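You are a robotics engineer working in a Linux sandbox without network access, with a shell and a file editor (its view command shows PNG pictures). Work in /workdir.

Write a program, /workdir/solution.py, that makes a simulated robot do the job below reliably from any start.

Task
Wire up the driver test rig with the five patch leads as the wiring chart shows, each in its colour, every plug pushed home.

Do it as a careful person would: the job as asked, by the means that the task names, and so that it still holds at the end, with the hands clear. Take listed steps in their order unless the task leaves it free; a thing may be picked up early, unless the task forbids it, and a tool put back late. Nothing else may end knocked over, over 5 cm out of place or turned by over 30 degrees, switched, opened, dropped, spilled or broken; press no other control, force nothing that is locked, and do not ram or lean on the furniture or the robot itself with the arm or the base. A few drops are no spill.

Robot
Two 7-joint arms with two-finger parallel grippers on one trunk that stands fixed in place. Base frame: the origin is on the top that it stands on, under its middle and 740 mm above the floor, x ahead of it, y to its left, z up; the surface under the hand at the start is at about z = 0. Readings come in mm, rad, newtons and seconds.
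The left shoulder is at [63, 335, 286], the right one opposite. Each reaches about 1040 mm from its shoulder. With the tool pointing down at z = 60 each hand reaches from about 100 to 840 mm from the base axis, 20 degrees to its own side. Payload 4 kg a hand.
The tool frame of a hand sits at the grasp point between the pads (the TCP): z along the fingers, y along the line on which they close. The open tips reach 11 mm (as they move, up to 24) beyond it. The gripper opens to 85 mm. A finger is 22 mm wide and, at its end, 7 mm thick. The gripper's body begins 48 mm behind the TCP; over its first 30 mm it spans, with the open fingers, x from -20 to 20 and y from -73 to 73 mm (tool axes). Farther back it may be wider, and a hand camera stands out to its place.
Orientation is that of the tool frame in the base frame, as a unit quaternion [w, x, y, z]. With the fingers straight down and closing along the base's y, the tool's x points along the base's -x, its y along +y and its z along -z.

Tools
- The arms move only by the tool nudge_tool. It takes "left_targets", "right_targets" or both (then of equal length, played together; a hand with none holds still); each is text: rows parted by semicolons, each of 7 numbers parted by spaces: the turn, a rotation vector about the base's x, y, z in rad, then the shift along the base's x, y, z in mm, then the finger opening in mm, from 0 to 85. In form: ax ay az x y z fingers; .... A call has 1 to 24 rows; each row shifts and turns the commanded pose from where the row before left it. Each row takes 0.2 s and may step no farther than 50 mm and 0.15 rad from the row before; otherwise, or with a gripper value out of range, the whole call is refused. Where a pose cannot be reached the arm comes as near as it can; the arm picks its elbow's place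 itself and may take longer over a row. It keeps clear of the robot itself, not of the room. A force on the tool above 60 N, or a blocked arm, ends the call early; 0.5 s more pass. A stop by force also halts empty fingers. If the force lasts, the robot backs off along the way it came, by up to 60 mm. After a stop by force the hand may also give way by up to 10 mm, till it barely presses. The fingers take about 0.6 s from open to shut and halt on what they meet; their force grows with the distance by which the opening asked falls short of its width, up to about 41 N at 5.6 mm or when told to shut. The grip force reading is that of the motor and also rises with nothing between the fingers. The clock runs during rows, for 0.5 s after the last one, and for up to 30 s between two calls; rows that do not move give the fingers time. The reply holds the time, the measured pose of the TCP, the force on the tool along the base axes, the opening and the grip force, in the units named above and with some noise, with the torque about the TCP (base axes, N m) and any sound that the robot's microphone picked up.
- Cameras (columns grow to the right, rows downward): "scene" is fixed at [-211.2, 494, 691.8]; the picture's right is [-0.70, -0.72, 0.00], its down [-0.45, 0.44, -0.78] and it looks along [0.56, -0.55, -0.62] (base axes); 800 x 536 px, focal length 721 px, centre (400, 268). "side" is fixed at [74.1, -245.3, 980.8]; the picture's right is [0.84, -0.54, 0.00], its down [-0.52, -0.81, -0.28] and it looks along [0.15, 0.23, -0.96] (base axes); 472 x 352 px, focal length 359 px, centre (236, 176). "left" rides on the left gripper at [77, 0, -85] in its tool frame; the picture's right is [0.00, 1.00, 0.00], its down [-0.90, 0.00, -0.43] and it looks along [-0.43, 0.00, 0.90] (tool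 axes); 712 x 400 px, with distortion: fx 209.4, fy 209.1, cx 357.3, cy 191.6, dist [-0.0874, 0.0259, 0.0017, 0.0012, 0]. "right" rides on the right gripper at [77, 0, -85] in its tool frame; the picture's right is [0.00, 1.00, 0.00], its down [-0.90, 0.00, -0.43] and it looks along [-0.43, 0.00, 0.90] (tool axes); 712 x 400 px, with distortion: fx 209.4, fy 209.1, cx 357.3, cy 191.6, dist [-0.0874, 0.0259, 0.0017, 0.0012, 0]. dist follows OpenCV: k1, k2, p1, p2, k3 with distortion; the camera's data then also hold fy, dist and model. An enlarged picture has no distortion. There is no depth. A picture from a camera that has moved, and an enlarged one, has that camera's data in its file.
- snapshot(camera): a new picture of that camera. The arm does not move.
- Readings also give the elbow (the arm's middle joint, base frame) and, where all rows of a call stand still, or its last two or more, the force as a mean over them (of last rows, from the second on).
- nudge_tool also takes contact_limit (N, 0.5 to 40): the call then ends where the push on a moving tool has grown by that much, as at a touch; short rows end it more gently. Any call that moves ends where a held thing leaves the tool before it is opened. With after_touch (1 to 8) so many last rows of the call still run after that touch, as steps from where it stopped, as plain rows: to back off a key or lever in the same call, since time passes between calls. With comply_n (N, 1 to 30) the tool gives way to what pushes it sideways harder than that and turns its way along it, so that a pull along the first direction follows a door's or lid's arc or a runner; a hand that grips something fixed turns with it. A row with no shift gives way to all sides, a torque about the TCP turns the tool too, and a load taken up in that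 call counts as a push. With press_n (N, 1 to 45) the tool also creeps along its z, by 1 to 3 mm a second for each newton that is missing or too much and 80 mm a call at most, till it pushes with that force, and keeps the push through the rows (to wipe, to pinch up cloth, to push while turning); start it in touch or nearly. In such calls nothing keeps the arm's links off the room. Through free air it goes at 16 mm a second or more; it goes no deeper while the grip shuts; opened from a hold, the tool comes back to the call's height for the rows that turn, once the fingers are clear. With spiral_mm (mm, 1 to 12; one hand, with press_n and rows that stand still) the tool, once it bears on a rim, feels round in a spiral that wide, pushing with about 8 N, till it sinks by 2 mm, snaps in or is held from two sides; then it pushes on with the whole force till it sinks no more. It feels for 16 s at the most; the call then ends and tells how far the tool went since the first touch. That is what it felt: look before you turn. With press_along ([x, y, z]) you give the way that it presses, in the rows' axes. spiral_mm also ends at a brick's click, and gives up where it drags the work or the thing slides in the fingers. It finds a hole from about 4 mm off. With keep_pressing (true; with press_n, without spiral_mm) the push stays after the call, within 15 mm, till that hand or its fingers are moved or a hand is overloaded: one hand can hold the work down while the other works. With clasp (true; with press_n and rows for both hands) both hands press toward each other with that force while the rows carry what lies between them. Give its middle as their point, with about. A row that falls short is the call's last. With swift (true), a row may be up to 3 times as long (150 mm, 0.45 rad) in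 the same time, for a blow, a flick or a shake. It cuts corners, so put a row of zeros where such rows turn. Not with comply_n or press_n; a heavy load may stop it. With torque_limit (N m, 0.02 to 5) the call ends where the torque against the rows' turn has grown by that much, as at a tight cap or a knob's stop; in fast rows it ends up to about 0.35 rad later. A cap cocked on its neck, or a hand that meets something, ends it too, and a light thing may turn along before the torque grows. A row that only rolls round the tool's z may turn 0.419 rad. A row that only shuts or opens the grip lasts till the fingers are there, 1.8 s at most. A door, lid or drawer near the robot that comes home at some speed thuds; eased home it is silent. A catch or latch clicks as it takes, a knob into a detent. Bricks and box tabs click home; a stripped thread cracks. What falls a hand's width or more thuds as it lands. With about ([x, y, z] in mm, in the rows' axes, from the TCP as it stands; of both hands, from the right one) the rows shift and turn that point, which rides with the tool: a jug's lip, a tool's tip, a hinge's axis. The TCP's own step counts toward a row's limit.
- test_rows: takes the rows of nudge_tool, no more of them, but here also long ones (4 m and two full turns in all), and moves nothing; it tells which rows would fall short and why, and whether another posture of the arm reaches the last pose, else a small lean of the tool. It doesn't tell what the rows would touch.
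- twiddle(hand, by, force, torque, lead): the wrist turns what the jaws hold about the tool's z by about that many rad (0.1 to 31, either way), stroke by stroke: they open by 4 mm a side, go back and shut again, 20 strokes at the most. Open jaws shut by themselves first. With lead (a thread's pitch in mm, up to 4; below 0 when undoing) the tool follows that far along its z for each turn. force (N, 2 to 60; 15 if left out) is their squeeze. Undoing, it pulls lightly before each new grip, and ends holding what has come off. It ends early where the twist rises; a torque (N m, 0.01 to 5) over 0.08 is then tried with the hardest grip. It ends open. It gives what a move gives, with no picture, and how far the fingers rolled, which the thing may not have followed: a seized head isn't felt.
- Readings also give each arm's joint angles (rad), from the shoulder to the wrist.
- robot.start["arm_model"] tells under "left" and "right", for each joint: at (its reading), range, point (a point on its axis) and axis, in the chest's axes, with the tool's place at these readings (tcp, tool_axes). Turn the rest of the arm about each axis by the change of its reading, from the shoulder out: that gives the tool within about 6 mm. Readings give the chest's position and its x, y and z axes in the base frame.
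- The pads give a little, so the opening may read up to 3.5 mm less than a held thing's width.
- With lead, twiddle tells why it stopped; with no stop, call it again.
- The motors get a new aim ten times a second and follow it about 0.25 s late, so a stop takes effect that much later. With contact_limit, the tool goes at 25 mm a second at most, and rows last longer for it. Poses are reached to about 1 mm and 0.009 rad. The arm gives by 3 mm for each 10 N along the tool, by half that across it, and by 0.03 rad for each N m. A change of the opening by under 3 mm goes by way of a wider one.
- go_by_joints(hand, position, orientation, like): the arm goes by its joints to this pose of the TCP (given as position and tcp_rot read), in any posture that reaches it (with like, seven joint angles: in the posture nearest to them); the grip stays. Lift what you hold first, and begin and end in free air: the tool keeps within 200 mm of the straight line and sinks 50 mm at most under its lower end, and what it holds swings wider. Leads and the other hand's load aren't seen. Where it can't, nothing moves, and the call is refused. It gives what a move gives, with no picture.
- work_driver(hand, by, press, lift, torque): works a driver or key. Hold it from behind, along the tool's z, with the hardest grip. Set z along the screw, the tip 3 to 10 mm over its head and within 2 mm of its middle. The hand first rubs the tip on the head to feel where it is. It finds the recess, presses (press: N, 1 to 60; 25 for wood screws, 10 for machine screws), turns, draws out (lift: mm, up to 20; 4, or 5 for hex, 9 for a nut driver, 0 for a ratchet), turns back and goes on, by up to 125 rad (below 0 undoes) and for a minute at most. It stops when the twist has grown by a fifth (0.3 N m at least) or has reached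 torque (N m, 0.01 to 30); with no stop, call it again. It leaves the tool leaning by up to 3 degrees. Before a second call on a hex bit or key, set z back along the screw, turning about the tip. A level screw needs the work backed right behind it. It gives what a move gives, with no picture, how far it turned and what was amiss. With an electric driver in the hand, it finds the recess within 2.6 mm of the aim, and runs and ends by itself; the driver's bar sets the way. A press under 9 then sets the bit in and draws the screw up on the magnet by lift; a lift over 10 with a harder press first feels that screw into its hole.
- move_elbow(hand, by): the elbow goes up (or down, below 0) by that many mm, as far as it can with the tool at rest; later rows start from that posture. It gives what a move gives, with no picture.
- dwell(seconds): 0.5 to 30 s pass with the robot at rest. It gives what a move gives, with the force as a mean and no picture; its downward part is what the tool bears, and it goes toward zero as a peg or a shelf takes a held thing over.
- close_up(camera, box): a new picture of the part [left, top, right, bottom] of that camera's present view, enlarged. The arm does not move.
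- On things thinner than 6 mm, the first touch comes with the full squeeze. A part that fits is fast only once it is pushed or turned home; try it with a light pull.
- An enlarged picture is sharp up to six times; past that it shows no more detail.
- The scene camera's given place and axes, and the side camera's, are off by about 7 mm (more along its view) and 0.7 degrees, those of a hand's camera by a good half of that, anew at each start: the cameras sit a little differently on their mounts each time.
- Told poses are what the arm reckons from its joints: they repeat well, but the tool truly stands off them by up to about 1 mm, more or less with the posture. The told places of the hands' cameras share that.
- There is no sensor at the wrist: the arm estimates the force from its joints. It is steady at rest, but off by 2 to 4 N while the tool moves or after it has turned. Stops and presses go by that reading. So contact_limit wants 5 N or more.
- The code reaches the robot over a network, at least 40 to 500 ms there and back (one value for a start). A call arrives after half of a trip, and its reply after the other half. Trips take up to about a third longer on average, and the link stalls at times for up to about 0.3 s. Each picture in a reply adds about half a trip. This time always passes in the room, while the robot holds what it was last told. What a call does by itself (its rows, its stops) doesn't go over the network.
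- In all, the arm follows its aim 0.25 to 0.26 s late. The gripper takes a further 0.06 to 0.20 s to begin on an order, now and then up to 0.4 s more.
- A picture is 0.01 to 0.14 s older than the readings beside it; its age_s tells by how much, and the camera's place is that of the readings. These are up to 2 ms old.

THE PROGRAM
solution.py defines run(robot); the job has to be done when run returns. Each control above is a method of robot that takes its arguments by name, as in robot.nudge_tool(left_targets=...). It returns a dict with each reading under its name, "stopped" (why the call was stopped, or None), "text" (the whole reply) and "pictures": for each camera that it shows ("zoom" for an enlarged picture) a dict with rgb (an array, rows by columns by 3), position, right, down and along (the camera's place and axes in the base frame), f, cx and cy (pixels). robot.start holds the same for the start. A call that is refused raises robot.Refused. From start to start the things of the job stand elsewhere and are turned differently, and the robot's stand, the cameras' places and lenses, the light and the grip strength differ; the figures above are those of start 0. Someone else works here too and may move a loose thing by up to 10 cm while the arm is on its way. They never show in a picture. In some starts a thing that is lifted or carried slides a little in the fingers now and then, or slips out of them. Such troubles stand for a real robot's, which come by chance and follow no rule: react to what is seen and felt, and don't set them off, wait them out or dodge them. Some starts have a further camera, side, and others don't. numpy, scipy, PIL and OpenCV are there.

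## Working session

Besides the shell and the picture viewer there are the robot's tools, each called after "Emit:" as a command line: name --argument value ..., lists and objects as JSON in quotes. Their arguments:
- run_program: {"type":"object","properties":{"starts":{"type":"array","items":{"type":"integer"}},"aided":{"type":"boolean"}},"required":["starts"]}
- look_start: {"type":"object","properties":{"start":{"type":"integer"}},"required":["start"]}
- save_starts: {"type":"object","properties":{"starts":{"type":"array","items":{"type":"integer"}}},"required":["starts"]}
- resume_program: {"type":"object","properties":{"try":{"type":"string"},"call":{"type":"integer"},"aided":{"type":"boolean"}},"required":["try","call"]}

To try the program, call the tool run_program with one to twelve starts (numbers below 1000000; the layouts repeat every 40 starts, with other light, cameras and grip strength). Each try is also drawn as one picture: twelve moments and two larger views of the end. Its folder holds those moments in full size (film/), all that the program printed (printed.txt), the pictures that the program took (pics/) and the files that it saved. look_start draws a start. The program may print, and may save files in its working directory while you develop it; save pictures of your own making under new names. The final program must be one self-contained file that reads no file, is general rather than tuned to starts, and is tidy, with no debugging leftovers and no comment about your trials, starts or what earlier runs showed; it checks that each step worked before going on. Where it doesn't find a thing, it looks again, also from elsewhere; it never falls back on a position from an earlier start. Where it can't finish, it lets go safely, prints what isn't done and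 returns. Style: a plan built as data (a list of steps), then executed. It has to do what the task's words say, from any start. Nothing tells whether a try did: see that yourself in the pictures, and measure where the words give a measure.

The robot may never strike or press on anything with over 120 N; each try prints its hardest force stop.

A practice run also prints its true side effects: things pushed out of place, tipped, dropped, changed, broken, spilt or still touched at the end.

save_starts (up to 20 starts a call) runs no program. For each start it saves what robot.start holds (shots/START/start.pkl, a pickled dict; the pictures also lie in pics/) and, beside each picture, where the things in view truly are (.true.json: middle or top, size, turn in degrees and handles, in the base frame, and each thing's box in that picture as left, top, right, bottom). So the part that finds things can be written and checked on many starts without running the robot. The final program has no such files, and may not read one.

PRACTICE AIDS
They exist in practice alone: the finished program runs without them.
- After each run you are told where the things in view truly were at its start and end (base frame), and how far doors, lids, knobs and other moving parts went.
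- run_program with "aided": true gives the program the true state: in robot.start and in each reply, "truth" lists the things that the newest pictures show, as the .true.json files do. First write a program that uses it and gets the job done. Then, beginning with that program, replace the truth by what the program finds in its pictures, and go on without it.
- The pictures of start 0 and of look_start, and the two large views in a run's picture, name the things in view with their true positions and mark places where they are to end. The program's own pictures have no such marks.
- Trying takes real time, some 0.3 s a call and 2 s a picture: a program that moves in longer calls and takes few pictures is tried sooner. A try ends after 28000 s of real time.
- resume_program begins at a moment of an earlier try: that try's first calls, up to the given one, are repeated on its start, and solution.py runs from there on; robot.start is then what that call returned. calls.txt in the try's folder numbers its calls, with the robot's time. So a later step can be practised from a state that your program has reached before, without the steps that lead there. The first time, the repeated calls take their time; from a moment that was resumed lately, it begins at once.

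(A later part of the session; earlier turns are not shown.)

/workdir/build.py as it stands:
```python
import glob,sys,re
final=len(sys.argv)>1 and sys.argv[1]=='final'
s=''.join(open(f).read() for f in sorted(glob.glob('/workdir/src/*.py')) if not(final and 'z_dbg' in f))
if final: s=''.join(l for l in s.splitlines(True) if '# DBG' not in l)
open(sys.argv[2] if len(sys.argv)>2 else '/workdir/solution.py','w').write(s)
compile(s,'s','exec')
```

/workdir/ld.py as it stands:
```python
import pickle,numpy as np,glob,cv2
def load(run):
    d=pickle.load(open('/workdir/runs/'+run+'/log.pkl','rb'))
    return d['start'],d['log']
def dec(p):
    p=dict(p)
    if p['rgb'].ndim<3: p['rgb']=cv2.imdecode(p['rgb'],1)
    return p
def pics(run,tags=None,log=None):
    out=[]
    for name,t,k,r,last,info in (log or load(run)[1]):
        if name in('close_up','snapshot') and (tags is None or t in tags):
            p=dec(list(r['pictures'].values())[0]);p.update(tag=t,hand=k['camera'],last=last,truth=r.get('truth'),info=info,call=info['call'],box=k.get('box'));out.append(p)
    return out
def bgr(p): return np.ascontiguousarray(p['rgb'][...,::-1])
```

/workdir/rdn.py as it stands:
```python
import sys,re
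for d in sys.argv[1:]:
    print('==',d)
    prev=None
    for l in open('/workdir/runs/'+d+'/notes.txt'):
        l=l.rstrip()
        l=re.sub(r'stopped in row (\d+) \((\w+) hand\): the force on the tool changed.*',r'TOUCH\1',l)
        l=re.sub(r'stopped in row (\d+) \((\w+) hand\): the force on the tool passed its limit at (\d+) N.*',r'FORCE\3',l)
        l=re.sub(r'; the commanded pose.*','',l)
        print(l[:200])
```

Emit:
run_program --starts '[34036,43036,44008,45011,46022,47039,48034,49012,50001,51033,52017,53014]' --aided true

```text
start 34036: the program ran to its end; ended at 943 s after 312 calls; force stops 0; side effects: none; picture: runs/025_start34036/film.png
truly, at the start (base frame, mm): red patch lead middle [224.0, 151.0, 2.0]; red banana plug middle [162.0, 233.0, 6.0], turned 15.0 degrees; red banana plug middle [202.0, 244.0, 6.0], turned 15.0 degrees; yellow patch lead middle [344.0, -12.0, 4.0]; yellow banana plug middle [331.0, 103.0, 6.0], turned -7.0 degrees; yellow banana plug middle [376.0, 97.0, 6.0], turned -1.0 degrees; black patch lead middle [253.0, -273.0, 2.0]; black banana plug middle [229.0, -161.0, 6.0], turned 1.0 degrees; black banana plug middle [271.0, -160.0, 6.0], turned 1.0 degrees; blue patch lead middle [327.0, 10.0, 3.0]; blue banana plug middle [250.0, 93.0, 6.0], turned 29.0 degrees; blue banana plug middle [285.0, 117.0, 6.0], turned 34.0 degrees; green patch lead middle [389.0, -242.0, 2.0]; green banana plug middle [332.0, -143.0, 6.0], turned 19.0 degrees; green banana plug middle [372.0, -129.0, 6.0], turned 19.0 degrees; wiring chart middle [649.0, -10.0, 133.0], turned -90.0 degrees
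truly, at the end (base frame, mm): red patch lead middle [371.0, 242.0, 31.0]; red banana plug middle [422.0, 151.0, 36.0], turned 90.0 degrees; red banana plug middle [422.0, 281.0, 36.0], turned 91.0 degrees; yellow patch lead middle [328.0, 126.0, 17.0]; yellow banana plug middle [422.0, 24.0, 36.0], turned -90.0 degrees; yellow banana plug middle [422.0, 229.0, 36.0], turned 90.0 degrees; black patch lead middle [319.0, 27.0, 18.0]; black banana plug middle [422.0, -25.0, 36.0], turned -89.0 degrees; black banana plug middle [422.0, 99.0, 36.0], turned 90.0 degrees; blue patch lead middle [321.0, -138.0, 24.0]; blue banana plug middle [423.0, -203.0, 36.0], turned -90.0 degrees; blue banana plug middle [423.0, -79.0, 36.0], turned 89.0 degrees; green patch lead middle [327.0, -189.0, 18.0]; green banana plug middle [423.0, -255.0, 36.0], turned -90.0 degrees; green banana plug middle [423.0, -128.0, 36.0], turned -90.0 degrees; wiring chart middle [649.0, -10.0, 133.0], turned -90.0 degrees
The yellow lead: the fingers landed on something.
10 ['pop']
All five leads are wired.

start 43036: the program ran to its end; ended at 757 s after 259 calls; force stops 0; side effects: none; picture: runs/025_start43036/film.png
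truly, at the start (base frame, mm): red patch lead middle [224.0, 151.0, 2.0]; red banana plug middle [162.0, 233.0, 6.0], turned 15.0 degrees; red banana plug middle [202.0, 244.0, 6.0], turned 15.0 degrees; yellow patch lead middle [344.0, -12.0, 4.0]; yellow banana plug middle [331.0, 103.0, 6.0], turned -7.0 degrees; yellow banana plug middle [376.0, 97.0, 6.0], turned -1.0 degrees; black patch lead middle [253.0, -273.0, 2.0]; black banana plug middle [229.0, -161.0, 6.0], turned 1.0 degrees; black banana plug middle [271.0, -160.0, 6.0], turned 1.0 degrees; blue patch lead middle [327.0, 10.0, 3.0]; blue banana plug middle [250.0, 93.0, 6.0], turned 29.0 degrees; blue banana plug middle [285.0, 117.0, 6.0], turned 34.0 degrees; green patch lead middle [389.0, -242.0, 2.0]; green banana plug middle [332.0, -143.0, 6.0], turned 19.0 degrees; green banana plug middle [372.0, -129.0, 6.0], turned 19.0 degrees; wiring chart middle [649.0, -10.0, 133.0], turned -90.0 degrees
truly, at the end (base frame, mm): red patch lead middle [347.0, 222.0, 29.0]; red banana plug middle [422.0, 151.0, 36.0], turned 90.0 degrees; red banana plug middle [422.0, 281.0, 36.0], turned 93.0 degrees; yellow patch lead middle [327.0, 126.0, 16.0]; yellow banana plug middle [422.0, 24.0, 36.0], turned 91.0 degrees; yellow banana plug middle [422.0, 229.0, 36.0], turned 90.0 degrees; black patch lead middle [318.0, 29.0, 21.0]; black banana plug middle [422.0, -25.0, 36.0], turned -89.0 degrees; black banana plug middle [422.0, 99.0, 36.0], turned 91.0 degrees; blue patch lead middle [323.0, -139.0, 22.0]; blue banana plug middle [422.0, -203.0, 36.0], turned -89.0 degrees; blue banana plug middle [423.0, -79.0, 36.0], turned 91.0 degrees; green patch lead middle [327.0, -189.0, 18.0]; green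 banana plug middle [423.0, -255.0, 36.0], turned -90.0 degrees; green banana plug middle [423.0, -128.0, 36.0], turned -90.0 degrees; wiring chart middle [649.0, -10.0, 133.0], turned -90.0 degrees
10 []
All five leads are wired.

start 44008: the program ran to its end; ended at 871 s after 275 calls; force stops 0; side effects: none; picture: runs/025_start44008/film.png
truly, at the start (base frame, mm): red patch lead middle [82.0, 107.0, 2.0]; red banana plug middle [99.0, 220.0, 6.0], turned -19.0 degrees; red banana plug middle [139.0, 206.0, 6.0], turned -19.0 degrees; yellow patch lead middle [220.0, -161.0, 2.0]; yellow banana plug middle [145.0, -75.0, 6.0], turned 30.0 degrees; yellow banana plug middle [182.0, -54.0, 6.0], turned 30.0 degrees; black patch lead middle [263.0, -377.0, 2.0]; black banana plug middle [183.0, -295.0, 6.0], turned 34.0 degrees; black banana plug middle [218.0, -272.0, 6.0], turned 34.0 degrees; blue patch lead middle [270.0, -47.0, 2.0]; blue banana plug middle [258.0, 58.0, 6.0], turned -32.0 degrees; blue banana plug middle [294.0, 36.0, 6.0], turned -32.0 degrees; green patch lead middle [255.0, -228.0, 3.0]; green banana plug middle [237.0, -113.0, 6.0], turned -7.0 degrees; green banana plug middle [278.0, -118.0, 6.0], turned -7.0 degrees; wiring chart middle [599.0, -60.0, 133.0], turned -90.0 degrees
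truly, at the end (base frame, mm): red patch lead middle [315.0, 168.0, 20.0]; red banana plug middle [372.0, 231.0, 36.0], turned -89.0 degrees; red banana plug middle [372.0, 101.0, 36.0], turned 91.0 degrees; yellow patch lead middle [277.0, 75.0, 15.0]; yellow banana plug middle [372.0, 179.0, 36.0], turned -89.0 degrees; yellow banana plug middle [372.0, -26.0, 36.0], turned -89.0 degrees; black patch lead middle [277.0, -14.0, 17.0]; black banana plug middle [372.0, -75.0, 36.0], turned -90.0 degrees; black banana plug middle [372.0, 49.0, 36.0], turned -89.0 degrees; blue patch lead middle [281.0, -173.0, 17.0]; blue banana plug middle [372.0, -253.0, 36.0], turned -90.0 degrees; blue banana plug middle [372.0, -129.0, 36.0], turned 90.0 degrees; green patch lead middle [266.0, -245.0, 18.0]; green banana plug middle [372.0, -178.0, 36.0], turned -88.0 degrees; green banana plug middle [372.0, -305.0, 36.0], turned -90.0 degrees; wiring chart middle [599.0, -60.0, 133.0], turned -90.0 degrees
10 []
All five leads are wired.

start 45011: the program ran to its end; ended at 793 s after 265 calls; force stops 0; side effects: none; picture: runs/025_start45011/film.png
truly, at the start (base frame, mm): red patch lead middle [271.0, 68.0, 5.0]; red banana plug middle [195.0, 159.0, 6.0], turned 32.0 degrees; red banana plug middle [228.0, 167.0, 6.0], turned 35.0 degrees; yellow patch lead middle [323.0, -44.0, 2.0]; yellow banana plug middle [330.0, 61.0, 6.0], turned 2.0 degrees; yellow banana plug middle [372.0, 62.0, 6.0], turned 2.0 degrees; black patch lead middle [304.0, -407.0, 2.0]; black banana plug middle [229.0, -320.0, 6.0], turned 30.0 degrees; black banana plug middle [265.0, -299.0, 6.0], turned 30.0 degrees; blue patch lead middle [259.0, 78.0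, 2.0]; blue banana plug middle [302.0, 184.0, 6.0], turned -33.0 degrees; blue banana plug middle [338.0, 161.0, 6.0], turned -32.0 degrees; green patch lead middle [397.0, -176.0, 2.0]; green banana plug middle [338.0, -82.0, 6.0], turned 30.0 degrees; green banana plug middle [374.0, -61.0, 6.0], turned 30.0 degrees; wiring chart middle [649.0, -60.0, 133.0], turned -90.0 degrees
truly, at the end (base frame, mm): red patch lead middle [316.0, 165.0, 17.0]; red banana plug middle [422.0, 231.0, 36.0], turned -89.0 degrees; red banana plug middle [422.0, 101.0, 36.0], turned -90.0 degrees; yellow patch lead middle [357.0, 91.0, 13.0]; yellow banana plug middle [423.0, -26.0, 36.0], turned -90.0 degrees; yellow banana plug middle [422.0, 179.0, 36.0], turned -89.0 degrees; black patch lead middle [347.0, 15.0, 21.0]; black banana plug middle [422.0, -75.0, 36.0], turned -90.0 degrees; black banana plug middle [422.0, 49.0, 36.0], turned 90.0 degrees; blue patch lead middle [315.0, -190.0, 18.0]; blue banana plug middle [422.0, -129.0, 36.0], turned -90.0 degrees; blue banana plug middle [422.0, -253.0, 36.0], turned -90.0 degrees; green patch lead middle [328.0, -238.0, 16.0]; green banana plug middle [422.0, -305.0, 36.0], turned -90.0 degrees; green banana plug middle [422.0, -178.0, 36.0], turned -90.0 degrees; wiring chart middle [649.0, -60.0, 133.0], turned -90.0 degrees
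10 []
All five leads are wired.

start 46022: the program ran to its end; ended at 928 s after 302 calls; force stops 0; side effects: none; picture: runs/025_start46022/film.png
truly, at the start (base frame, mm): red patch lead middle [144.0, 161.0, 2.0]; red banana plug middle [122.0, 273.0, 6.0], turned 0.0 degrees; red banana plug middle [164.0, 273.0, 6.0], turned 0.0 degrees; yellow patch lead middle [182.0, -10.0, 2.0]; yellow banana plug middle [193.0, 99.0, 6.0], turned -20.0 degrees; yellow banana plug middle [212.0, 100.0, 6.0], turned -6.0 degrees; black patch lead middle [211.0, -257.0, 2.0]; black banana plug middle [233.0, -145.0, 6.0], turned -22.0 degrees; black banana plug middle [272.0, -160.0, 6.0], turned -22.0 degrees; blue patch lead middle [306.0, 85.0, 2.0]; blue banana plug middle [281.0, 197.0, 6.0], turned 2.0 degrees; blue banana plug middle [323.0, 198.0, 6.0], turned 2.0 degrees; green patch lead middle [361.0, -125.0, 2.0]; green banana plug middle [348.0, -12.0, 6.0], turned -4.0 degrees; green banana plug middle [390.0, -14.0, 6.0], turned -4.0 degrees; wiring chart middle [642.0, 23.0, 133.0], turned -91.0 degrees
truly, at the end (base frame, mm): red patch lead middle [332.0, 266.0, 24.0]; red banana plug middle [422.0, 331.0, 36.0], turned -91.0 degrees; red banana plug middle [422.0, 201.0, 36.0], turned -90.0 degrees; yellow patch lead middle [330.0, 169.0, 19.0]; yellow banana plug middle [422.0, 279.0, 36.0], turned -98.0 degrees; yellow banana plug middle [422.0, 74.0, 36.0], turned -90.0 degrees; black patch lead middle [331.0, 100.0, 27.0]; black banana plug middle [422.0, 25.0, 36.0], turned -90.0 degrees; black banana plug middle [422.0, 149.0, 36.0], turned -90.0 degrees; blue patch lead middle [323.0, -85.0, 24.0]; blue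 banana plug middle [423.0, -153.0, 36.0], turned -90.0 degrees; blue banana plug middle [422.0, -29.0, 36.0], turned 91.0 degrees; green patch lead middle [323.0, -134.0, 23.0]; green banana plug middle [423.0, -205.0, 36.0], turned -90.0 degrees; green banana plug middle [423.0, -78.0, 36.0], turned 90.0 degrees; wiring chart middle [642.0, 23.0, 133.0], turned -91.0 degrees
The yellow lead: the fingers landed on something.
10 []
All five leads are wired.

start 47039: the program ran to its end; ended at 713 s after 245 calls; force stops 0; side effects: none; picture: runs/025_start47039/film.png
truly, at the start (base frame, mm): red patch lead middle [241.0, 224.0, 2.0]; red banana plug middle [262.0, 336.0, 6.0], turned -21.0 degrees; red banana plug middle [301.0, 321.0, 6.0], turned -21.0 degrees; yellow patch lead middle [272.0, -108.0, 2.0]; yellow banana plug middle [204.0, -16.0, 6.0], turned 26.0 degrees; yellow banana plug middle [241.0, 2.0, 6.0], turned 26.0 degrees; black patch lead middle [308.0, -402.0, 3.0]; black banana plug middle [285.0, -290.0, 6.0], turned 1.0 degrees; black banana plug middle [327.0, -289.0, 6.0], turned -1.0 degrees; blue patch lead middle [316.0, 70.0, 2.0]; blue banana plug middle [308.0, 184.0, 6.0], turned -6.0 degrees; blue banana plug middle [350.0, 179.0, 6.0], turned -6.0 degrees; green patch lead middle [345.0, -261.0, 2.0]; green banana plug middle [344.0, -147.0, 6.0], turned -10.0 degrees; green banana plug middle [386.0, -154.0, 6.0], turned -10.0 degrees; wiring chart middle [649.0, -10.0, 133.0], turned -90.0 degrees
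truly, at the end (base frame, mm): red patch lead middle [318.0, 212.0, 19.0]; red banana plug middle [422.0, 281.0, 36.0], turned -92.0 degrees; red banana plug middle [422.0, 151.0, 36.0], turned -90.0 degrees; yellow patch lead middle [347.0, 137.0, 18.0]; yellow banana plug middle [422.0, 24.0, 36.0], turned -89.0 degrees; yellow banana plug middle [422.0, 229.0, 36.0], turned 89.0 degrees; black patch lead middle [384.0, 54.0, 12.0]; black banana plug middle [422.0, -25.0, 36.0], turned -89.0 degrees; black banana plug middle [422.0, 99.0, 36.0], turned -88.0 degrees; blue patch lead middle [315.0, -140.0, 17.0]; blue banana plug middle [422.0, -79.0, 36.0], turned -90.0 degrees; blue banana plug middle [422.0, -203.0, 36.0], turned -89.0 degrees; green patch lead middle [328.0, -194.0, 17.0]; green banana plug middle [422.0, -255.0, 36.0], turned -90.0 degrees; green banana plug middle [422.0, -128.0, 36.0], turned -90.0 degrees; wiring chart middle [649.0, -10.0, 133.0], turned -90.0 degrees
10 []
All five leads are wired.

start 48034: the program ran to its end; ended at 841 s after 281 calls; force stops 0; side effects: none; picture: runs/025_start48034/film.png
truly, at the start (base frame, mm): red patch lead middle [162.0, 155.0, 2.0]; red banana plug middle [196.0, 265.0, 6.0], turned -28.0 degrees; red banana plug middle [233.0, 245.0, 6.0], turned -28.0 degrees; yellow patch lead middle [247.0, -51.0, 2.0]; yellow banana plug middle [185.0, 44.0, 6.0], turned 25.0 degrees; yellow banana plug middle [198.0, 49.0, 6.0], turned 37.0 degrees; black patch lead middle [278.0, -257.0, 2.0]; black banana plug middle [232.0, -152.0, 6.0], turned 13.0 degrees; black banana plug middle [272.0, -143.0, 6.0], turned 14.0 degrees; blue patch lead middle [300.0, 38.0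, 2.0]; blue banana plug middle [336.0, 146.0, 6.0], turned -30.0 degrees; blue banana plug middle [373.0, 126.0, 6.0], turned -30.0 degrees; green patch lead middle [394.0, -232.0, 2.0]; green banana plug middle [335.0, -135.0, 6.0], turned 24.0 degrees; green banana plug middle [373.0, -118.0, 6.0], turned 24.0 degrees; wiring chart middle [649.0, -10.0, 133.0], turned -90.0 degrees
truly, at the end (base frame, mm): red patch lead middle [373.0, 220.0, 13.0]; red banana plug middle [422.0, 281.0, 36.0], turned -88.0 degrees; red banana plug middle [422.0, 151.0, 36.0], turned 91.0 degrees; yellow patch lead middle [344.0, 124.0, 24.0]; yellow banana plug middle [422.0, 229.0, 36.0], turned 91.0 degrees; yellow banana plug middle [422.0, 24.0, 36.0], turned 91.0 degrees; black patch lead middle [316.0, 35.0, 16.0]; black banana plug middle [422.0, 99.0, 36.0], turned -89.0 degrees; black banana plug middle [422.0, -25.0, 36.0], turned -90.0 degrees; blue patch lead middle [327.0, -137.0, 18.0]; blue banana plug middle [423.0, -203.0, 36.0], turned -90.0 degrees; blue banana plug middle [423.0, -79.0, 36.0], turned -89.0 degrees; green patch lead middle [329.0, -194.0, 17.0]; green banana plug middle [423.0, -255.0, 36.0], turned -89.0 degrees; green banana plug middle [423.0, -128.0, 36.0], turned -90.0 degrees; wiring chart middle [649.0, -10.0, 133.0], turned -90.0 degrees
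10 []
All five leads are wired.

start 49012: the program ran to its end; ended at 958 s after 299 calls; force stops 0; side effects: none; picture: runs/025_start49012/film.png
truly, at the start (base frame, mm): red patch lead middle [165.0, 191.0, 2.0]; red banana plug middle [205.0, 299.0, 6.0], turned -31.0 degrees; red banana plug middle [241.0, 277.0, 6.0], turned -31.0 degrees; yellow patch lead middle [245.0, -68.0, 2.0]; yellow banana plug middle [178.0, 24.0, 6.0], turned 25.0 degrees; yellow banana plug middle [216.0, 42.0, 6.0], turned 25.0 degrees; black patch lead middle [345.0, -397.0, 2.0]; black banana plug middle [303.0, -290.0, 6.0], turned 11.0 degrees; black banana plug middle [344.0, -282.0, 6.0], turned 11.0 degrees; blue patch lead middle [337.0, 135.0, 2.0]; blue banana plug middle [316.0, 248.0, 6.0], turned 0.0 degrees; blue banana plug middle [358.0, 248.0, 6.0], turned 0.0 degrees; green patch lead middle [390.0, -125.0, 2.0]; green banana plug middle [321.0, -36.0, 6.0], turned 32.0 degrees; green banana plug middle [357.0, -14.0, 6.0], turned 32.0 degrees; wiring chart middle [649.0, -10.0, 133.0], turned -90.0 degrees
truly, at the end (base frame, mm): red patch lead middle [336.0, 228.0, 17.0]; red banana plug middle [422.0, 151.0, 36.0], turned -90.0 degrees; red banana plug middle [422.0, 281.0, 36.0], turned 88.0 degrees; yellow patch lead middle [326.0, 125.0, 17.0]; yellow banana plug middle [422.0, 229.0, 36.0], turned -88.0 degrees; yellow banana plug middle [422.0, 24.0, 36.0], turned -90.0 degrees; black patch lead middle [328.0, 34.0, 15.0]; black banana plug middle [423.0, -25.0, 36.0], turned -90.0 degrees; black banana plug middle [422.0, 99.0, 36.0], turned -89.0 degrees; blue patch lead middle [328.0, -142.0, 17.0]; blue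 banana plug middle [423.0, -203.0, 36.0], turned -90.0 degrees; blue banana plug middle [423.0, -79.0, 36.0], turned -89.0 degrees; green patch lead middle [328.0, -194.0, 17.0]; green banana plug middle [423.0, -255.0, 36.0], turned -90.0 degrees; green banana plug middle [423.0, -128.0, 36.0], turned -89.0 degrees; wiring chart middle [649.0, -10.0, 133.0], turned -90.0 degrees
10 []
All five leads are wired.

start 50001: the program ran to its end; ended at 733 s after 249 calls; force stops 0; side effects: none; picture: runs/025_start50001/film.png
truly, at the start (base frame, mm): red patch lead middle [146.0, -4.0, 2.0]; red banana plug middle [133.0, 110.0, 6.0], turned -4.0 degrees; red banana plug middle [175.0, 107.0, 6.0], turned -4.0 degrees; yellow patch lead middle [176.0, -127.0, 3.0]; yellow banana plug middle [159.0, -14.0, 6.0], turned -9.0 degrees; yellow banana plug middle [204.0, -15.0, 6.0], turned -3.0 degrees; black patch lead middle [283.0, -485.0, 2.0]; black banana plug middle [332.0, -381.0, 6.0], turned -36.0 degrees; black banana plug middle [366.0, -406.0, 6.0], turned -36.0 degrees; blue patch lead middle [342.0, -43.0, 2.0]; blue banana plug middle [320.0, 41.0, 6.0], turned 18.0 degrees; blue banana plug middle [360.0, 54.0, 6.0], turned 18.0 degrees; green patch lead middle [303.0, -207.0, 2.0]; green banana plug middle [338.0, -98.0, 6.0], turned -29.0 degrees; green banana plug middle [374.0, -117.0, 6.0], turned -28.0 degrees; wiring chart middle [649.0, -110.0, 133.0], turned -90.0 degrees
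truly, at the end (base frame, mm): red patch lead middle [316.0, 111.0, 17.0]; red banana plug middle [422.0, 181.0, 36.0], turned -89.0 degrees; red banana plug middle [422.0, 51.0, 36.0], turned -90.0 degrees; yellow patch lead middle [326.0, 24.0, 17.0]; yellow banana plug middle [422.0, 129.0, 36.0], turned -90.0 degrees; yellow banana plug middle [423.0, -76.0, 36.0], turned -90.0 degrees; black patch lead middle [327.0, -66.0, 17.0]; black banana plug middle [422.0, -1.0, 36.0], turned -89.0 degrees; black banana plug middle [423.0, -125.0, 36.0], turned 90.0 degrees; blue patch lead middle [331.0, -266.0, 30.0]; blue banana plug middle [422.0, -179.0, 36.0], turned -83.0 degrees; blue banana plug middle [423.0, -303.0, 36.0], turned -89.0 degrees; green patch lead middle [314.0, -283.0, 44.0]; green banana plug middle [422.0, -228.0, 36.0], turned -89.0 degrees; green banana plug middle [422.0, -355.0, 36.0], turned -90.0 degrees; wiring chart middle [649.0, -110.0, 133.0], turned -90.0 degrees
10 []
All five leads are wired.

start 51033: the program ran to its end; ended at 778 s after 259 calls; force stops 0; side effects: none; picture: runs/025_start51033/film.png
truly, at the start (base frame, mm): red patch lead middle [200.0, 133.0, 2.0]; red banana plug middle [138.0, 230.0, 6.0], turned 22.0 degrees; red banana plug middle [177.0, 246.0, 6.0], turned 22.0 degrees; yellow patch lead middle [167.0, -73.0, 2.0]; yellow banana plug middle [181.0, 40.0, 6.0], turned -18.0 degrees; yellow banana plug middle [221.0, 28.0, 6.0], turned -18.0 degrees; black patch lead middle [271.0, -276.0, 2.0]; black banana plug middle [236.0, -167.0, 6.0], turned 7.0 degrees; black banana plug middle [278.0, -162.0, 6.0], turned 7.0 degrees; blue patch lead middle [398.0,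 134.0, 2.0]; blue banana plug middle [344.0, 233.0, 6.0], turned 22.0 degrees; blue banana plug middle [383.0, 249.0, 6.0], turned 22.0 degrees; green patch lead middle [327.0, -164.0, 2.0]; green banana plug middle [291.0, -56.0, 6.0], turned 8.0 degrees; green banana plug middle [332.0, -50.0, 6.0], turned 8.0 degrees; wiring chart middle [650.0, -25.0, 133.0], turned -90.0 degrees
truly, at the end (base frame, mm): red patch lead middle [364.0, 217.0, 19.0]; red banana plug middle [422.0, 281.0, 36.0], turned -88.0 degrees; red banana plug middle [422.0, 151.0, 36.0], turned 90.0 degrees; yellow patch lead middle [326.0, 125.0, 16.0]; yellow banana plug middle [422.0, 229.0, 36.0], turned -88.0 degrees; yellow banana plug middle [422.0, 24.0, 36.0], turned -89.0 degrees; black patch lead middle [319.0, 34.0, 20.0]; black banana plug middle [422.0, -25.0, 36.0], turned -90.0 degrees; black banana plug middle [422.0, 99.0, 36.0], turned 90.0 degrees; blue patch lead middle [321.0, -139.0, 25.0]; blue banana plug middle [423.0, -203.0, 36.0], turned -90.0 degrees; blue banana plug middle [422.0, -79.0, 36.0], turned 90.0 degrees; green patch lead middle [326.0, -190.0, 18.0]; green banana plug middle [422.0, -255.0, 36.0], turned -89.0 degrees; green banana plug middle [423.0, -128.0, 36.0], turned -89.0 degrees; wiring chart middle [650.0, -25.0, 133.0], turned -90.0 degrees
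10 []
All five leads are wired.

start 52017: the program ran to its end; ended at 844 s after 254 calls; force stops 0; side effects: none; picture: runs/025_start52017/film.png
truly, at the start (base frame, mm): red patch lead middle [263.0, 114.0, 2.0]; red banana plug middle [199.0, 209.0, 6.0], turned 23.0 degrees; red banana plug middle [238.0, 226.0, 6.0], turned 23.0 degrees; yellow patch lead middle [212.0, -156.0, 2.0]; yellow banana plug middle [156.0, -56.0, 6.0], turned 19.0 degrees; yellow banana plug middle [196.0, -42.0, 6.0], turned 19.0 degrees; black patch lead middle [287.0, -371.0, 3.0]; black banana plug middle [215.0, -282.0, 6.0], turned 29.0 degrees; black banana plug middle [252.0, -262.0, 6.0], turned 24.0 degrees; blue patch lead middle [342.0, -25.0, 2.0]; blue banana plug middle [310.0, 86.0, 6.0], turned 6.0 degrees; blue banana plug middle [352.0, 90.0, 6.0], turned 6.0 degrees; green patch lead middle [312.0, -277.0, 2.0]; green banana plug middle [337.0, -165.0, 6.0], turned -23.0 degrees; green banana plug middle [376.0, -181.0, 6.0], turned -23.0 degrees; wiring chart middle [649.0, -60.0, 133.0], turned -90.0 degrees
truly, at the end (base frame, mm): red patch lead middle [334.0, 183.0, 31.0]; red banana plug middle [422.0, 101.0, 36.0], turned -90.0 degrees; red banana plug middle [422.0, 231.0, 36.0], turned -88.0 degrees; yellow patch lead middle [325.0, 74.0, 18.0]; yellow banana plug middle [422.0, 179.0, 36.0], turned -89.0 degrees; yellow banana plug middle [422.0, -26.0, 36.0], turned -90.0 degrees; black patch lead middle [317.0, -17.0, 14.0]; black banana plug middle [422.0, 49.0, 36.0], turned -89.0 degrees; black banana plug middle [422.0, -75.0, 36.0], turned -90.0 degrees; blue patch lead middle [316.0, -185.0, 17.0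]; blue banana plug middle [422.0, -129.0, 36.0], turned -89.0 degrees; blue banana plug middle [422.0, -253.0, 36.0], turned -90.0 degrees; green patch lead middle [324.0, -241.0, 26.0]; green banana plug middle [422.0, -178.0, 36.0], turned -90.0 degrees; green banana plug middle [422.0, -305.0, 36.0], turned -91.0 degrees; wiring chart middle [649.0, -60.0, 133.0], turned -90.0 degrees
10 []
All five leads are wired.

start 53014: the program ran to its end; ended at 959 s after 303 calls; force stops 0; side effects: none; picture: runs/025_start53014/film.png
truly, at the start (base frame, mm): red patch lead middle [218.0, 266.0, 2.0]; red banana plug middle [170.0, 370.0, 6.0], turned 14.0 degrees; red banana plug middle [211.0, 381.0, 6.0], turned 14.0 degrees; yellow patch lead middle [182.0, 96.0, 2.0]; yellow banana plug middle [124.0, 195.0, 6.0], turned 20.0 degrees; yellow banana plug middle [164.0, 209.0, 6.0], turned 20.0 degrees; black patch lead middle [298.0, -184.0, 2.0]; black banana plug middle [282.0, -70.0, 6.0], turned -3.0 degrees; black banana plug middle [324.0, -72.0, 6.0], turned -3.0 degrees; blue patch lead middle [298.0, 186.0, 2.0]; blue banana plug middle [261.0, 294.0, 6.0], turned 8.0 degrees; blue banana plug middle [303.0, 300.0, 6.0], turned 8.0 degrees; green patch lead middle [246.0, -88.0, 2.0]; green banana plug middle [234.0, 26.0, 6.0], turned -5.0 degrees; green banana plug middle [276.0, 23.0, 6.0], turned -4.0 degrees; wiring chart middle [599.0, 90.0, 133.0], turned -90.0 degrees
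truly, at the end (base frame, mm): red patch lead middle [276.0, 314.0, 22.0]; red banana plug middle [372.0, 381.0, 36.0], turned 91.0 degrees; red banana plug middle [372.0, 251.0, 36.0], turned -90.0 degrees; yellow patch lead middle [295.0, 231.0, 33.0]; yellow banana plug middle [372.0, 329.0, 36.0], turned -102.0 degrees; yellow banana plug middle [372.0, 124.0, 36.0], turned 90.0 degrees; black patch lead middle [284.0, 148.0, 27.0]; black banana plug middle [372.0, 199.0, 36.0], turned -90.0 degrees; black banana plug middle [372.0, 75.0, 36.0], turned -90.0 degrees; blue patch lead middle [267.0, -48.0, 17.0]; blue banana plug middle [372.0, 21.0, 36.0], turned -88.0 degrees; blue banana plug middle [373.0, -103.0, 36.0], turned -90.0 degrees; green patch lead middle [266.0, -93.0, 16.0]; green banana plug middle [372.0, -28.0, 36.0], turned -89.0 degrees; green banana plug middle [373.0, -155.0, 36.0], turned -90.0 degrees; wiring chart middle [599.0, 90.0, 133.0], turned -90.0 degrees
10 []
All five leads are wired.
```

```bash
cd /workdir && ls runs | tail -3 && cat runs/025*/notes.txt | grep pinch | awk '{print $4}' | sort -n | uniq -c; grep -c RISE runs/025*/notes.txt | grep -v ':0'; grep -E "DOUBT|ANEW|FEEL" runs/025*/notes.txt | cut -c1-200; grep -B1 -A3 -E "pinch 1(2\.[4-9]|[3-9])" runs/025*/notes.txt | cut -c1-170
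```

```text
025_start51033
025_start52017
025_start53014
      1 10.9
     19 11.0
     10 11.1
     95 11.2
      3 11.6
      1 11.7
      3 11.8
      2 12.0
      2 12.1
      3 12.2
runs/025_start43036/notes.txt:181 t543 ANEW 2 out 5.83 tilt 12.0 gap 11.2 [2.2 1.3 1.2]
runs/025_start45011/notes.txt:229 t700 ANEW 2 out 8.00 tilt 12.0 gap 11.1 [ 0.7 1.5 -0.5]
runs/025_start48034/notes.txt:81 t218 ANEW 9 out 8.00 tilt 12.0 gap 11.2 [-0.3 -2.1 1.8]
```

```bash
cd /workdir && python3 rdn.py 025_start34036 | grep -v -E " (push|held|enter|pinch) " | cut -c1-170 | head -28; cat seat.py | head -30
```

```text
== 025_start34036
15 t21 survey [435. 13.7 36. ] [-2.7 -1.2 10.4] [-0.1 -0.1 0.2]
20 t32 order [yellow green blue red black] {'blue': {'black', 'yellow'}, 'black': {'blue', 'red', 'yellow'}}
20 t32 choose yellow [[[331.1 102.6] 85.5 1.42] [[375.8 96.4] 88.2 1.34]] 0.73
22 t37 grasp (plug yellow [330.7 102.9] 84.9 1.50) cost 0.07 firm True
26 t44 grip [329.8 93.4 25.8 84.9 3. 0. ] 24 gap 11.2
26 t44 landing 4 [0.33 [315.1 213.8]]
41 t104 choose yellow [[[364.6 19.5] 128.8 1.36]] 7.08
43 t110 grasp (plug yellow [363.1 20.2] 128.2 1.37) cost 3.99 firm False
45 t114 descent stopped [-2.3 2.9 23.3]
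45 t114 TROUBLE the fingers landed on something
51 t127 choose yellow [[[363.8 20.4] 128.8 1.36]] 9.00
55 t134 grip [409.8 24.4 50.9 -0. 12. 0. ] 26 gap 11.2
55 t134 PULL 4
56 t138 landing None [0.00 [155. 53.9]]
57 t155 put down [310.3 -66.2 29.1 0.1 12.4 0. ]
65 t187 choose yellow [[[167.1 14.2] 156.7 1.41] [[327.4 -65.4] -13.3 1.19]] 0.64
67 t191 grasp (plug yellow [327.8 -64.1] -16.7 1.32) cost 3.35 firm True
71 t198 grip [318.5 -61.4 25.8 -16.7 3. 0. ] 32 gap 11.6
71 t198 landing 4 [0.33 [315.1 213.8]]
87 t262 choose yellow [[[312. 158.3] 112.4 1.40]] 0.65
89 t268 grasp (plug yellow [311.3 158.3] 113.3 1.50) cost 0.04 firm True
93 t275 grip [315.1 149.5 25.8 113.3 3. 0. ] 24 gap 11.2
109 t315 choose green [[[ 371.6 -129.8] 109.4 1.41] [[ 332.1 -144.1] 109.4 1.40]] 0.44
111 t321 grasp (plug green [ 331.3 -143.4] 109.4 1.50) cost 0.19 firm True
115 t328 grip [ 334.5 -152.4 25.8 109.4 3. 0. ] 24 gap 11.2
115 t328 landing 9 [0.00 [234.9 -66.1]]
130 t393 choose green [[[ 247.7 -110.9] 101.8 1.36]] 0.42
import sys
from ld import *
# history of seated plugs whose depth changes
for run in sys.argv[1:]:
    st,L=load(run);hist={}
    for e in L:
        t=e[3].get('truth')
        if not t: continue
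        t=t['things'] if isinstance(t,dict) else t
        for x in t:
            c=x['centre']
            if 'plug' in x['name'] and abs(c[2]-36)<4 and (418<c[0]<425 or 368<c[0]<375):
                key=next((k for k in hist if k[0]==x['name'] and abs(k[1]-c[1])<5),(x['name'],c[1]))
                h=hist.setdefault(key,[])
                if not h or h[-1][1]!=c[0]: h.append((e[5]['call'],c[0]))
    for k,h in hist.items():
        best=max(x[1] for x in h)
        if h[-1][1]%50<22 or (best-h[-1][1])>1: print(run,k,h)
```

```bash
cd /workdir && python3 - <<'EOF'
import glob,re
fs=[]
for f in sorted(glob.glob('runs/025*/notes.txt')):
    N=open(f).read().splitlines()
    for k,l in enumerate(N):
        m=re.search(r'pinch (\S+) (\S+)',l)
        if m:
            g=[x for x in N[max(0,k-2):k] if ' grasp ' in x][-1]
            cost=float(re.search(r'cost (\S+)',g)[1]);gp=re.search(r'\] (\d+) gap (\S+)',N[k+1])
            if float(m[1])>11.3 or cost>1.5: print(f[5:19],l.split()[0],g.split()[4],'pinch',m[1],m[2],'cost',cost,gp.groups(), 'DS' if 'descent' in N[k-1] else '', [x.split(' ',2)[2] for x in N[k+1:k+5] if ' held ' in x][:1])
            else: fs.append(float(m[2]))
import numpy as np;print(np.percentile(fs,[0,10,50,90,100]))
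EOF
```

```text
025_start34036 70 yellow pinch 11.6 4.3 cost 3.35 ('32', '11.6')  ['held [ -1.9 3.5 -11.4] 0.62']
025_start44008 25 green pinch 11.2 2.1 cost 2.22 ('32', '11.2')  ['held [ 0. 0.2 -0.4] 0.69']
025_start44008 46 green pinch 11.2 1.6 cost 2.55 ('32', '11.2')  ['held [ 1. 1. -1.6] 0.67']
025_start44008 90 blue pinch 12.0 10.0 cost 0.94 ('32', '12.0')  []
025_start44008 106 blue pinch 11.2 2.1 cost 1.81 ('32', '11.2')  ['held [-0.2 0.2 0. ] 0.71']
025_start44008 233 red pinch 11.6 2.7 cost 0.58 ('32', '11.6')  ['held [ 0. 1. -5.] 0.65']
025_start45011 25 green pinch 11.1 2.3 cost 5.52 ('20', '11.1')  ['held [ 0.6 0.2 -0.6] 0.63']
025_start45011 90 blue pinch 11.1 2.5 cost 1.85 ('32', '11.1')  ['held [ 0.3 0.2 -0.4] 0.64']
025_start45011 173 black pinch 11.8 3.0 cost 2.1 ('32', '11.8')  ['held [ 1.4 0.5 -1.6] 0.56']
025_start46022 186 yellow pinch 11.2 3.0 cost 1.69 ('17', '11.2') DS []
025_start46022 223 yellow pinch 12.0 4.1 cost 0.09 ('24', '12.0')  ['held [-1.2 0. 0.4] 0.68']
025_start47039 137 blue pinch 11.2 1.4 cost 3.28 ('32', '11.2')  ['held [-0.5 0. 0. ] 0.72']
025_start48034 25 black pinch 11.2 0.6 cost 2.25 ('32', '11.2')  ['held [-1.2 0.2 -1. ] 0.68']
025_start48034 142 blue pinch 11.2 3.3 cost 1.93 ('32', '11.2')  ['held [-0.7 0.2 -0.4] 0.69']
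025_start49012 133 black pinch 12.1 3.6 cost 0.01 ('24', '11.6')  ['held [ 0. 0. -1.4] 0.68']
025_start49012 220 red pinch 12.1 3.9 cost 0.3 ('32', '12.1')  []
025_start50001 147 blue pinch 11.7 3.6 cost 0.27 ('32', '11.7')  ['held [ -0.3 4.5 -13.6] 0.64']
025_start51033 217 red pinch 11.6 2.4 cost 0.33 ('32', '11.6')  ['held [-0.6 2.5 -5.6] 0.66']
025_start52017 125 green pinch 11.8 4.7 cost 1.3 ('24', '11.8')  ['held [-1.2 3. -4.6] 0.57']
025_start52017 148 green pinch 11.0 2.0 cost 4.6 ('17', '11.0')  ['held [ 1.6 0.5 -1.4] 0.65']
025_start53014 25 black pinch 11.0 1.9 cost 3.06 ('20', '11.0')  ['held [-0.5 -0.2 -0.6] 0.70']
025_start53014 46 black pinch 12.2 9.9 cost 1.14 ('24', '12.2')  []
025_start53014 169 red pinch 11.8 2.4 cost 0.01 ('20', '11.0')  []
025_start53014 223 red pinch 12.2 2.7 cost 0.0 ('24', '12.2')  ['held [-0.8 0.8 6.4] 0.67']
025_start53014 284 yellow pinch 12.2 9.6 cost 0.04 ('24', '12.2')  ['held [-0.1 0.5 -1. ] 0.66']
[0.8  1.2  2.05 3.2  4.4 ]
```

```bash
cd /workdir && mkdir -p old/src_025 && cp src/*.py old/src_025/ && python3 build.py final tmp/final.py && cat > lint.py <<'EOF'
import ast,sys,collections,re
src=open(sys.argv[1]).read();t=ast.parse(src)
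loads=collections.Counter()
for n in ast.walk(t):
    if isinstance(n,ast.Name) and isinstance(n.ctx,ast.Load): loads[n.id]+=1
    if isinstance(n,ast.Attribute) and isinstance(n.ctx,ast.Load): loads[n.attr]+=1
for n in ast.walk(t):
    if isinstance(n,(ast.FunctionDef,ast.ClassDef)) and not loads[n.name] and not n.name.startswith('__'): print('unused def',n.name)
    if isinstance(n,ast.Attribute) and isinstance(n.ctx,ast.Store) and not loads[n.attr]: print('unused attr',n.attr)
    if isinstance(n,ast.alias) and not loads[(n.asname or n.name)]: print('unused import',n.name)
for n in t.body:
    if isinstance(n,ast.Assign):
        for x in ast.walk(n):
            if isinstance(x,ast.Name) and isinstance(x.ctx,ast.Store) and not loads[x.id]: print('unused const',x.id)
for f in ast.walk(t):
    if isinstance(f,ast.FunctionDef):
        l={x.id for x in ast.walk(f) if isinstance(x,ast.Name) and isinstance(x.ctx,ast.Load)}
        s={x.id for x in ast.walk(f) if isinstance(x,ast.Name) and isinstance(x.ctx,ast.Store)}|{a.arg for a in f.args.args}|{x.name for x in ast.walk(f) if isinstance(x,ast.ExceptHandler) and x.name}
        for v in s-l-{'_','self'}: print('unused local',f.name,v)
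L=src.splitlines();print(len(L),'lines')
for k,l in enumerate(L):
    if len(l)>120: print(k+1,len(l),l.strip()[:70])
    if re.search(r'note\(|tag\(|DBG|truth|open\(|pickle',l): print('LEFT',l)
EOF
python3 lint.py tmp/final.py
```

```text
unused def run
unused const RING_RADIUS
unused local rise_to trouble
unused local pick_up cost
unused local carry trouble
1390 lines
166 124 edges = [((10, y + 2, 8.6), (10, y + 5.5, 8.6), 6), ((5, y, 11), (-5, 
196 122 grid = plane_grid(corner, -scale * rig.left, -scale * UP, int((along[1
483 128 scores = self.cover(self.maps[colour], self.LINE, places, yaws) - 2 * 
504 121 (-61.6, 2.8, 0, 1, -1), (-60.4, 2.8, 0, 1, -1), (-58.7, 2.2, -1.4, 0, 
505 131 (-47.2, 3.7, -4.9, 0, 1), (-47.2, 4.2, -4.4, 0, 1), (-17, 0.9, 5.45, 0
554 122 points = np.stack(np.broadcast_arrays(slide + along * cos - above * si
557 123 oddness = np.log1p((slide / 3) ** 2) + np.log1p((rise / (1 + np.abs(pi
562 126 (slide, rise, pitch), score = fit(*(value + np.linspace(-reach, reach,
576 128 (9, 17, 20, 2), (14, 33, -27, 6), (8, 46, -45, 6), (12, 56, -62, 8), (
700 121 uv = [lens["cx"], lens["cy"]] + lens["f"] * flat * (1 + lens["dist"][0
716 121 KEEP_OUT = np.array([((-999, -999, 0), (0, 999, 97)), ((-999, -999, 0)
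834 133 cost = sum(10 * top.cover(top.things, mirrored(patch((slide - 11, slid
954 122 self.check_sockets(TopView(views, middle - (150, 320), middle + (0, 32
965 134 self.outs = {index: seats.stand_out(self.chart[index], self.rig.socket
1004 128 return [index for index in sorted(self.sockets_of(colour) - self.fille
1014 131 grasp.cost += abs(grasp.pose[3]) / 250 + 2.0 * (not self.open_sockets(
1038 144 return 12 * self.top.clutter(spots, radius, colour) + sum(1.5 * ramp(d
1095 130 near = [piece for piece in pieces if distance(piece.place, seen.place)
1131 129 return Grasp(Piece("plug", self.chart[index], self.arm.place[:2], self
1249 124 self.lower_to(self.room.first_allowed(np.array([self.room.aim_pose(gri
1301 123 index = min(landings, key=lambda index: landings[index][0] + 1.5 * (in
```

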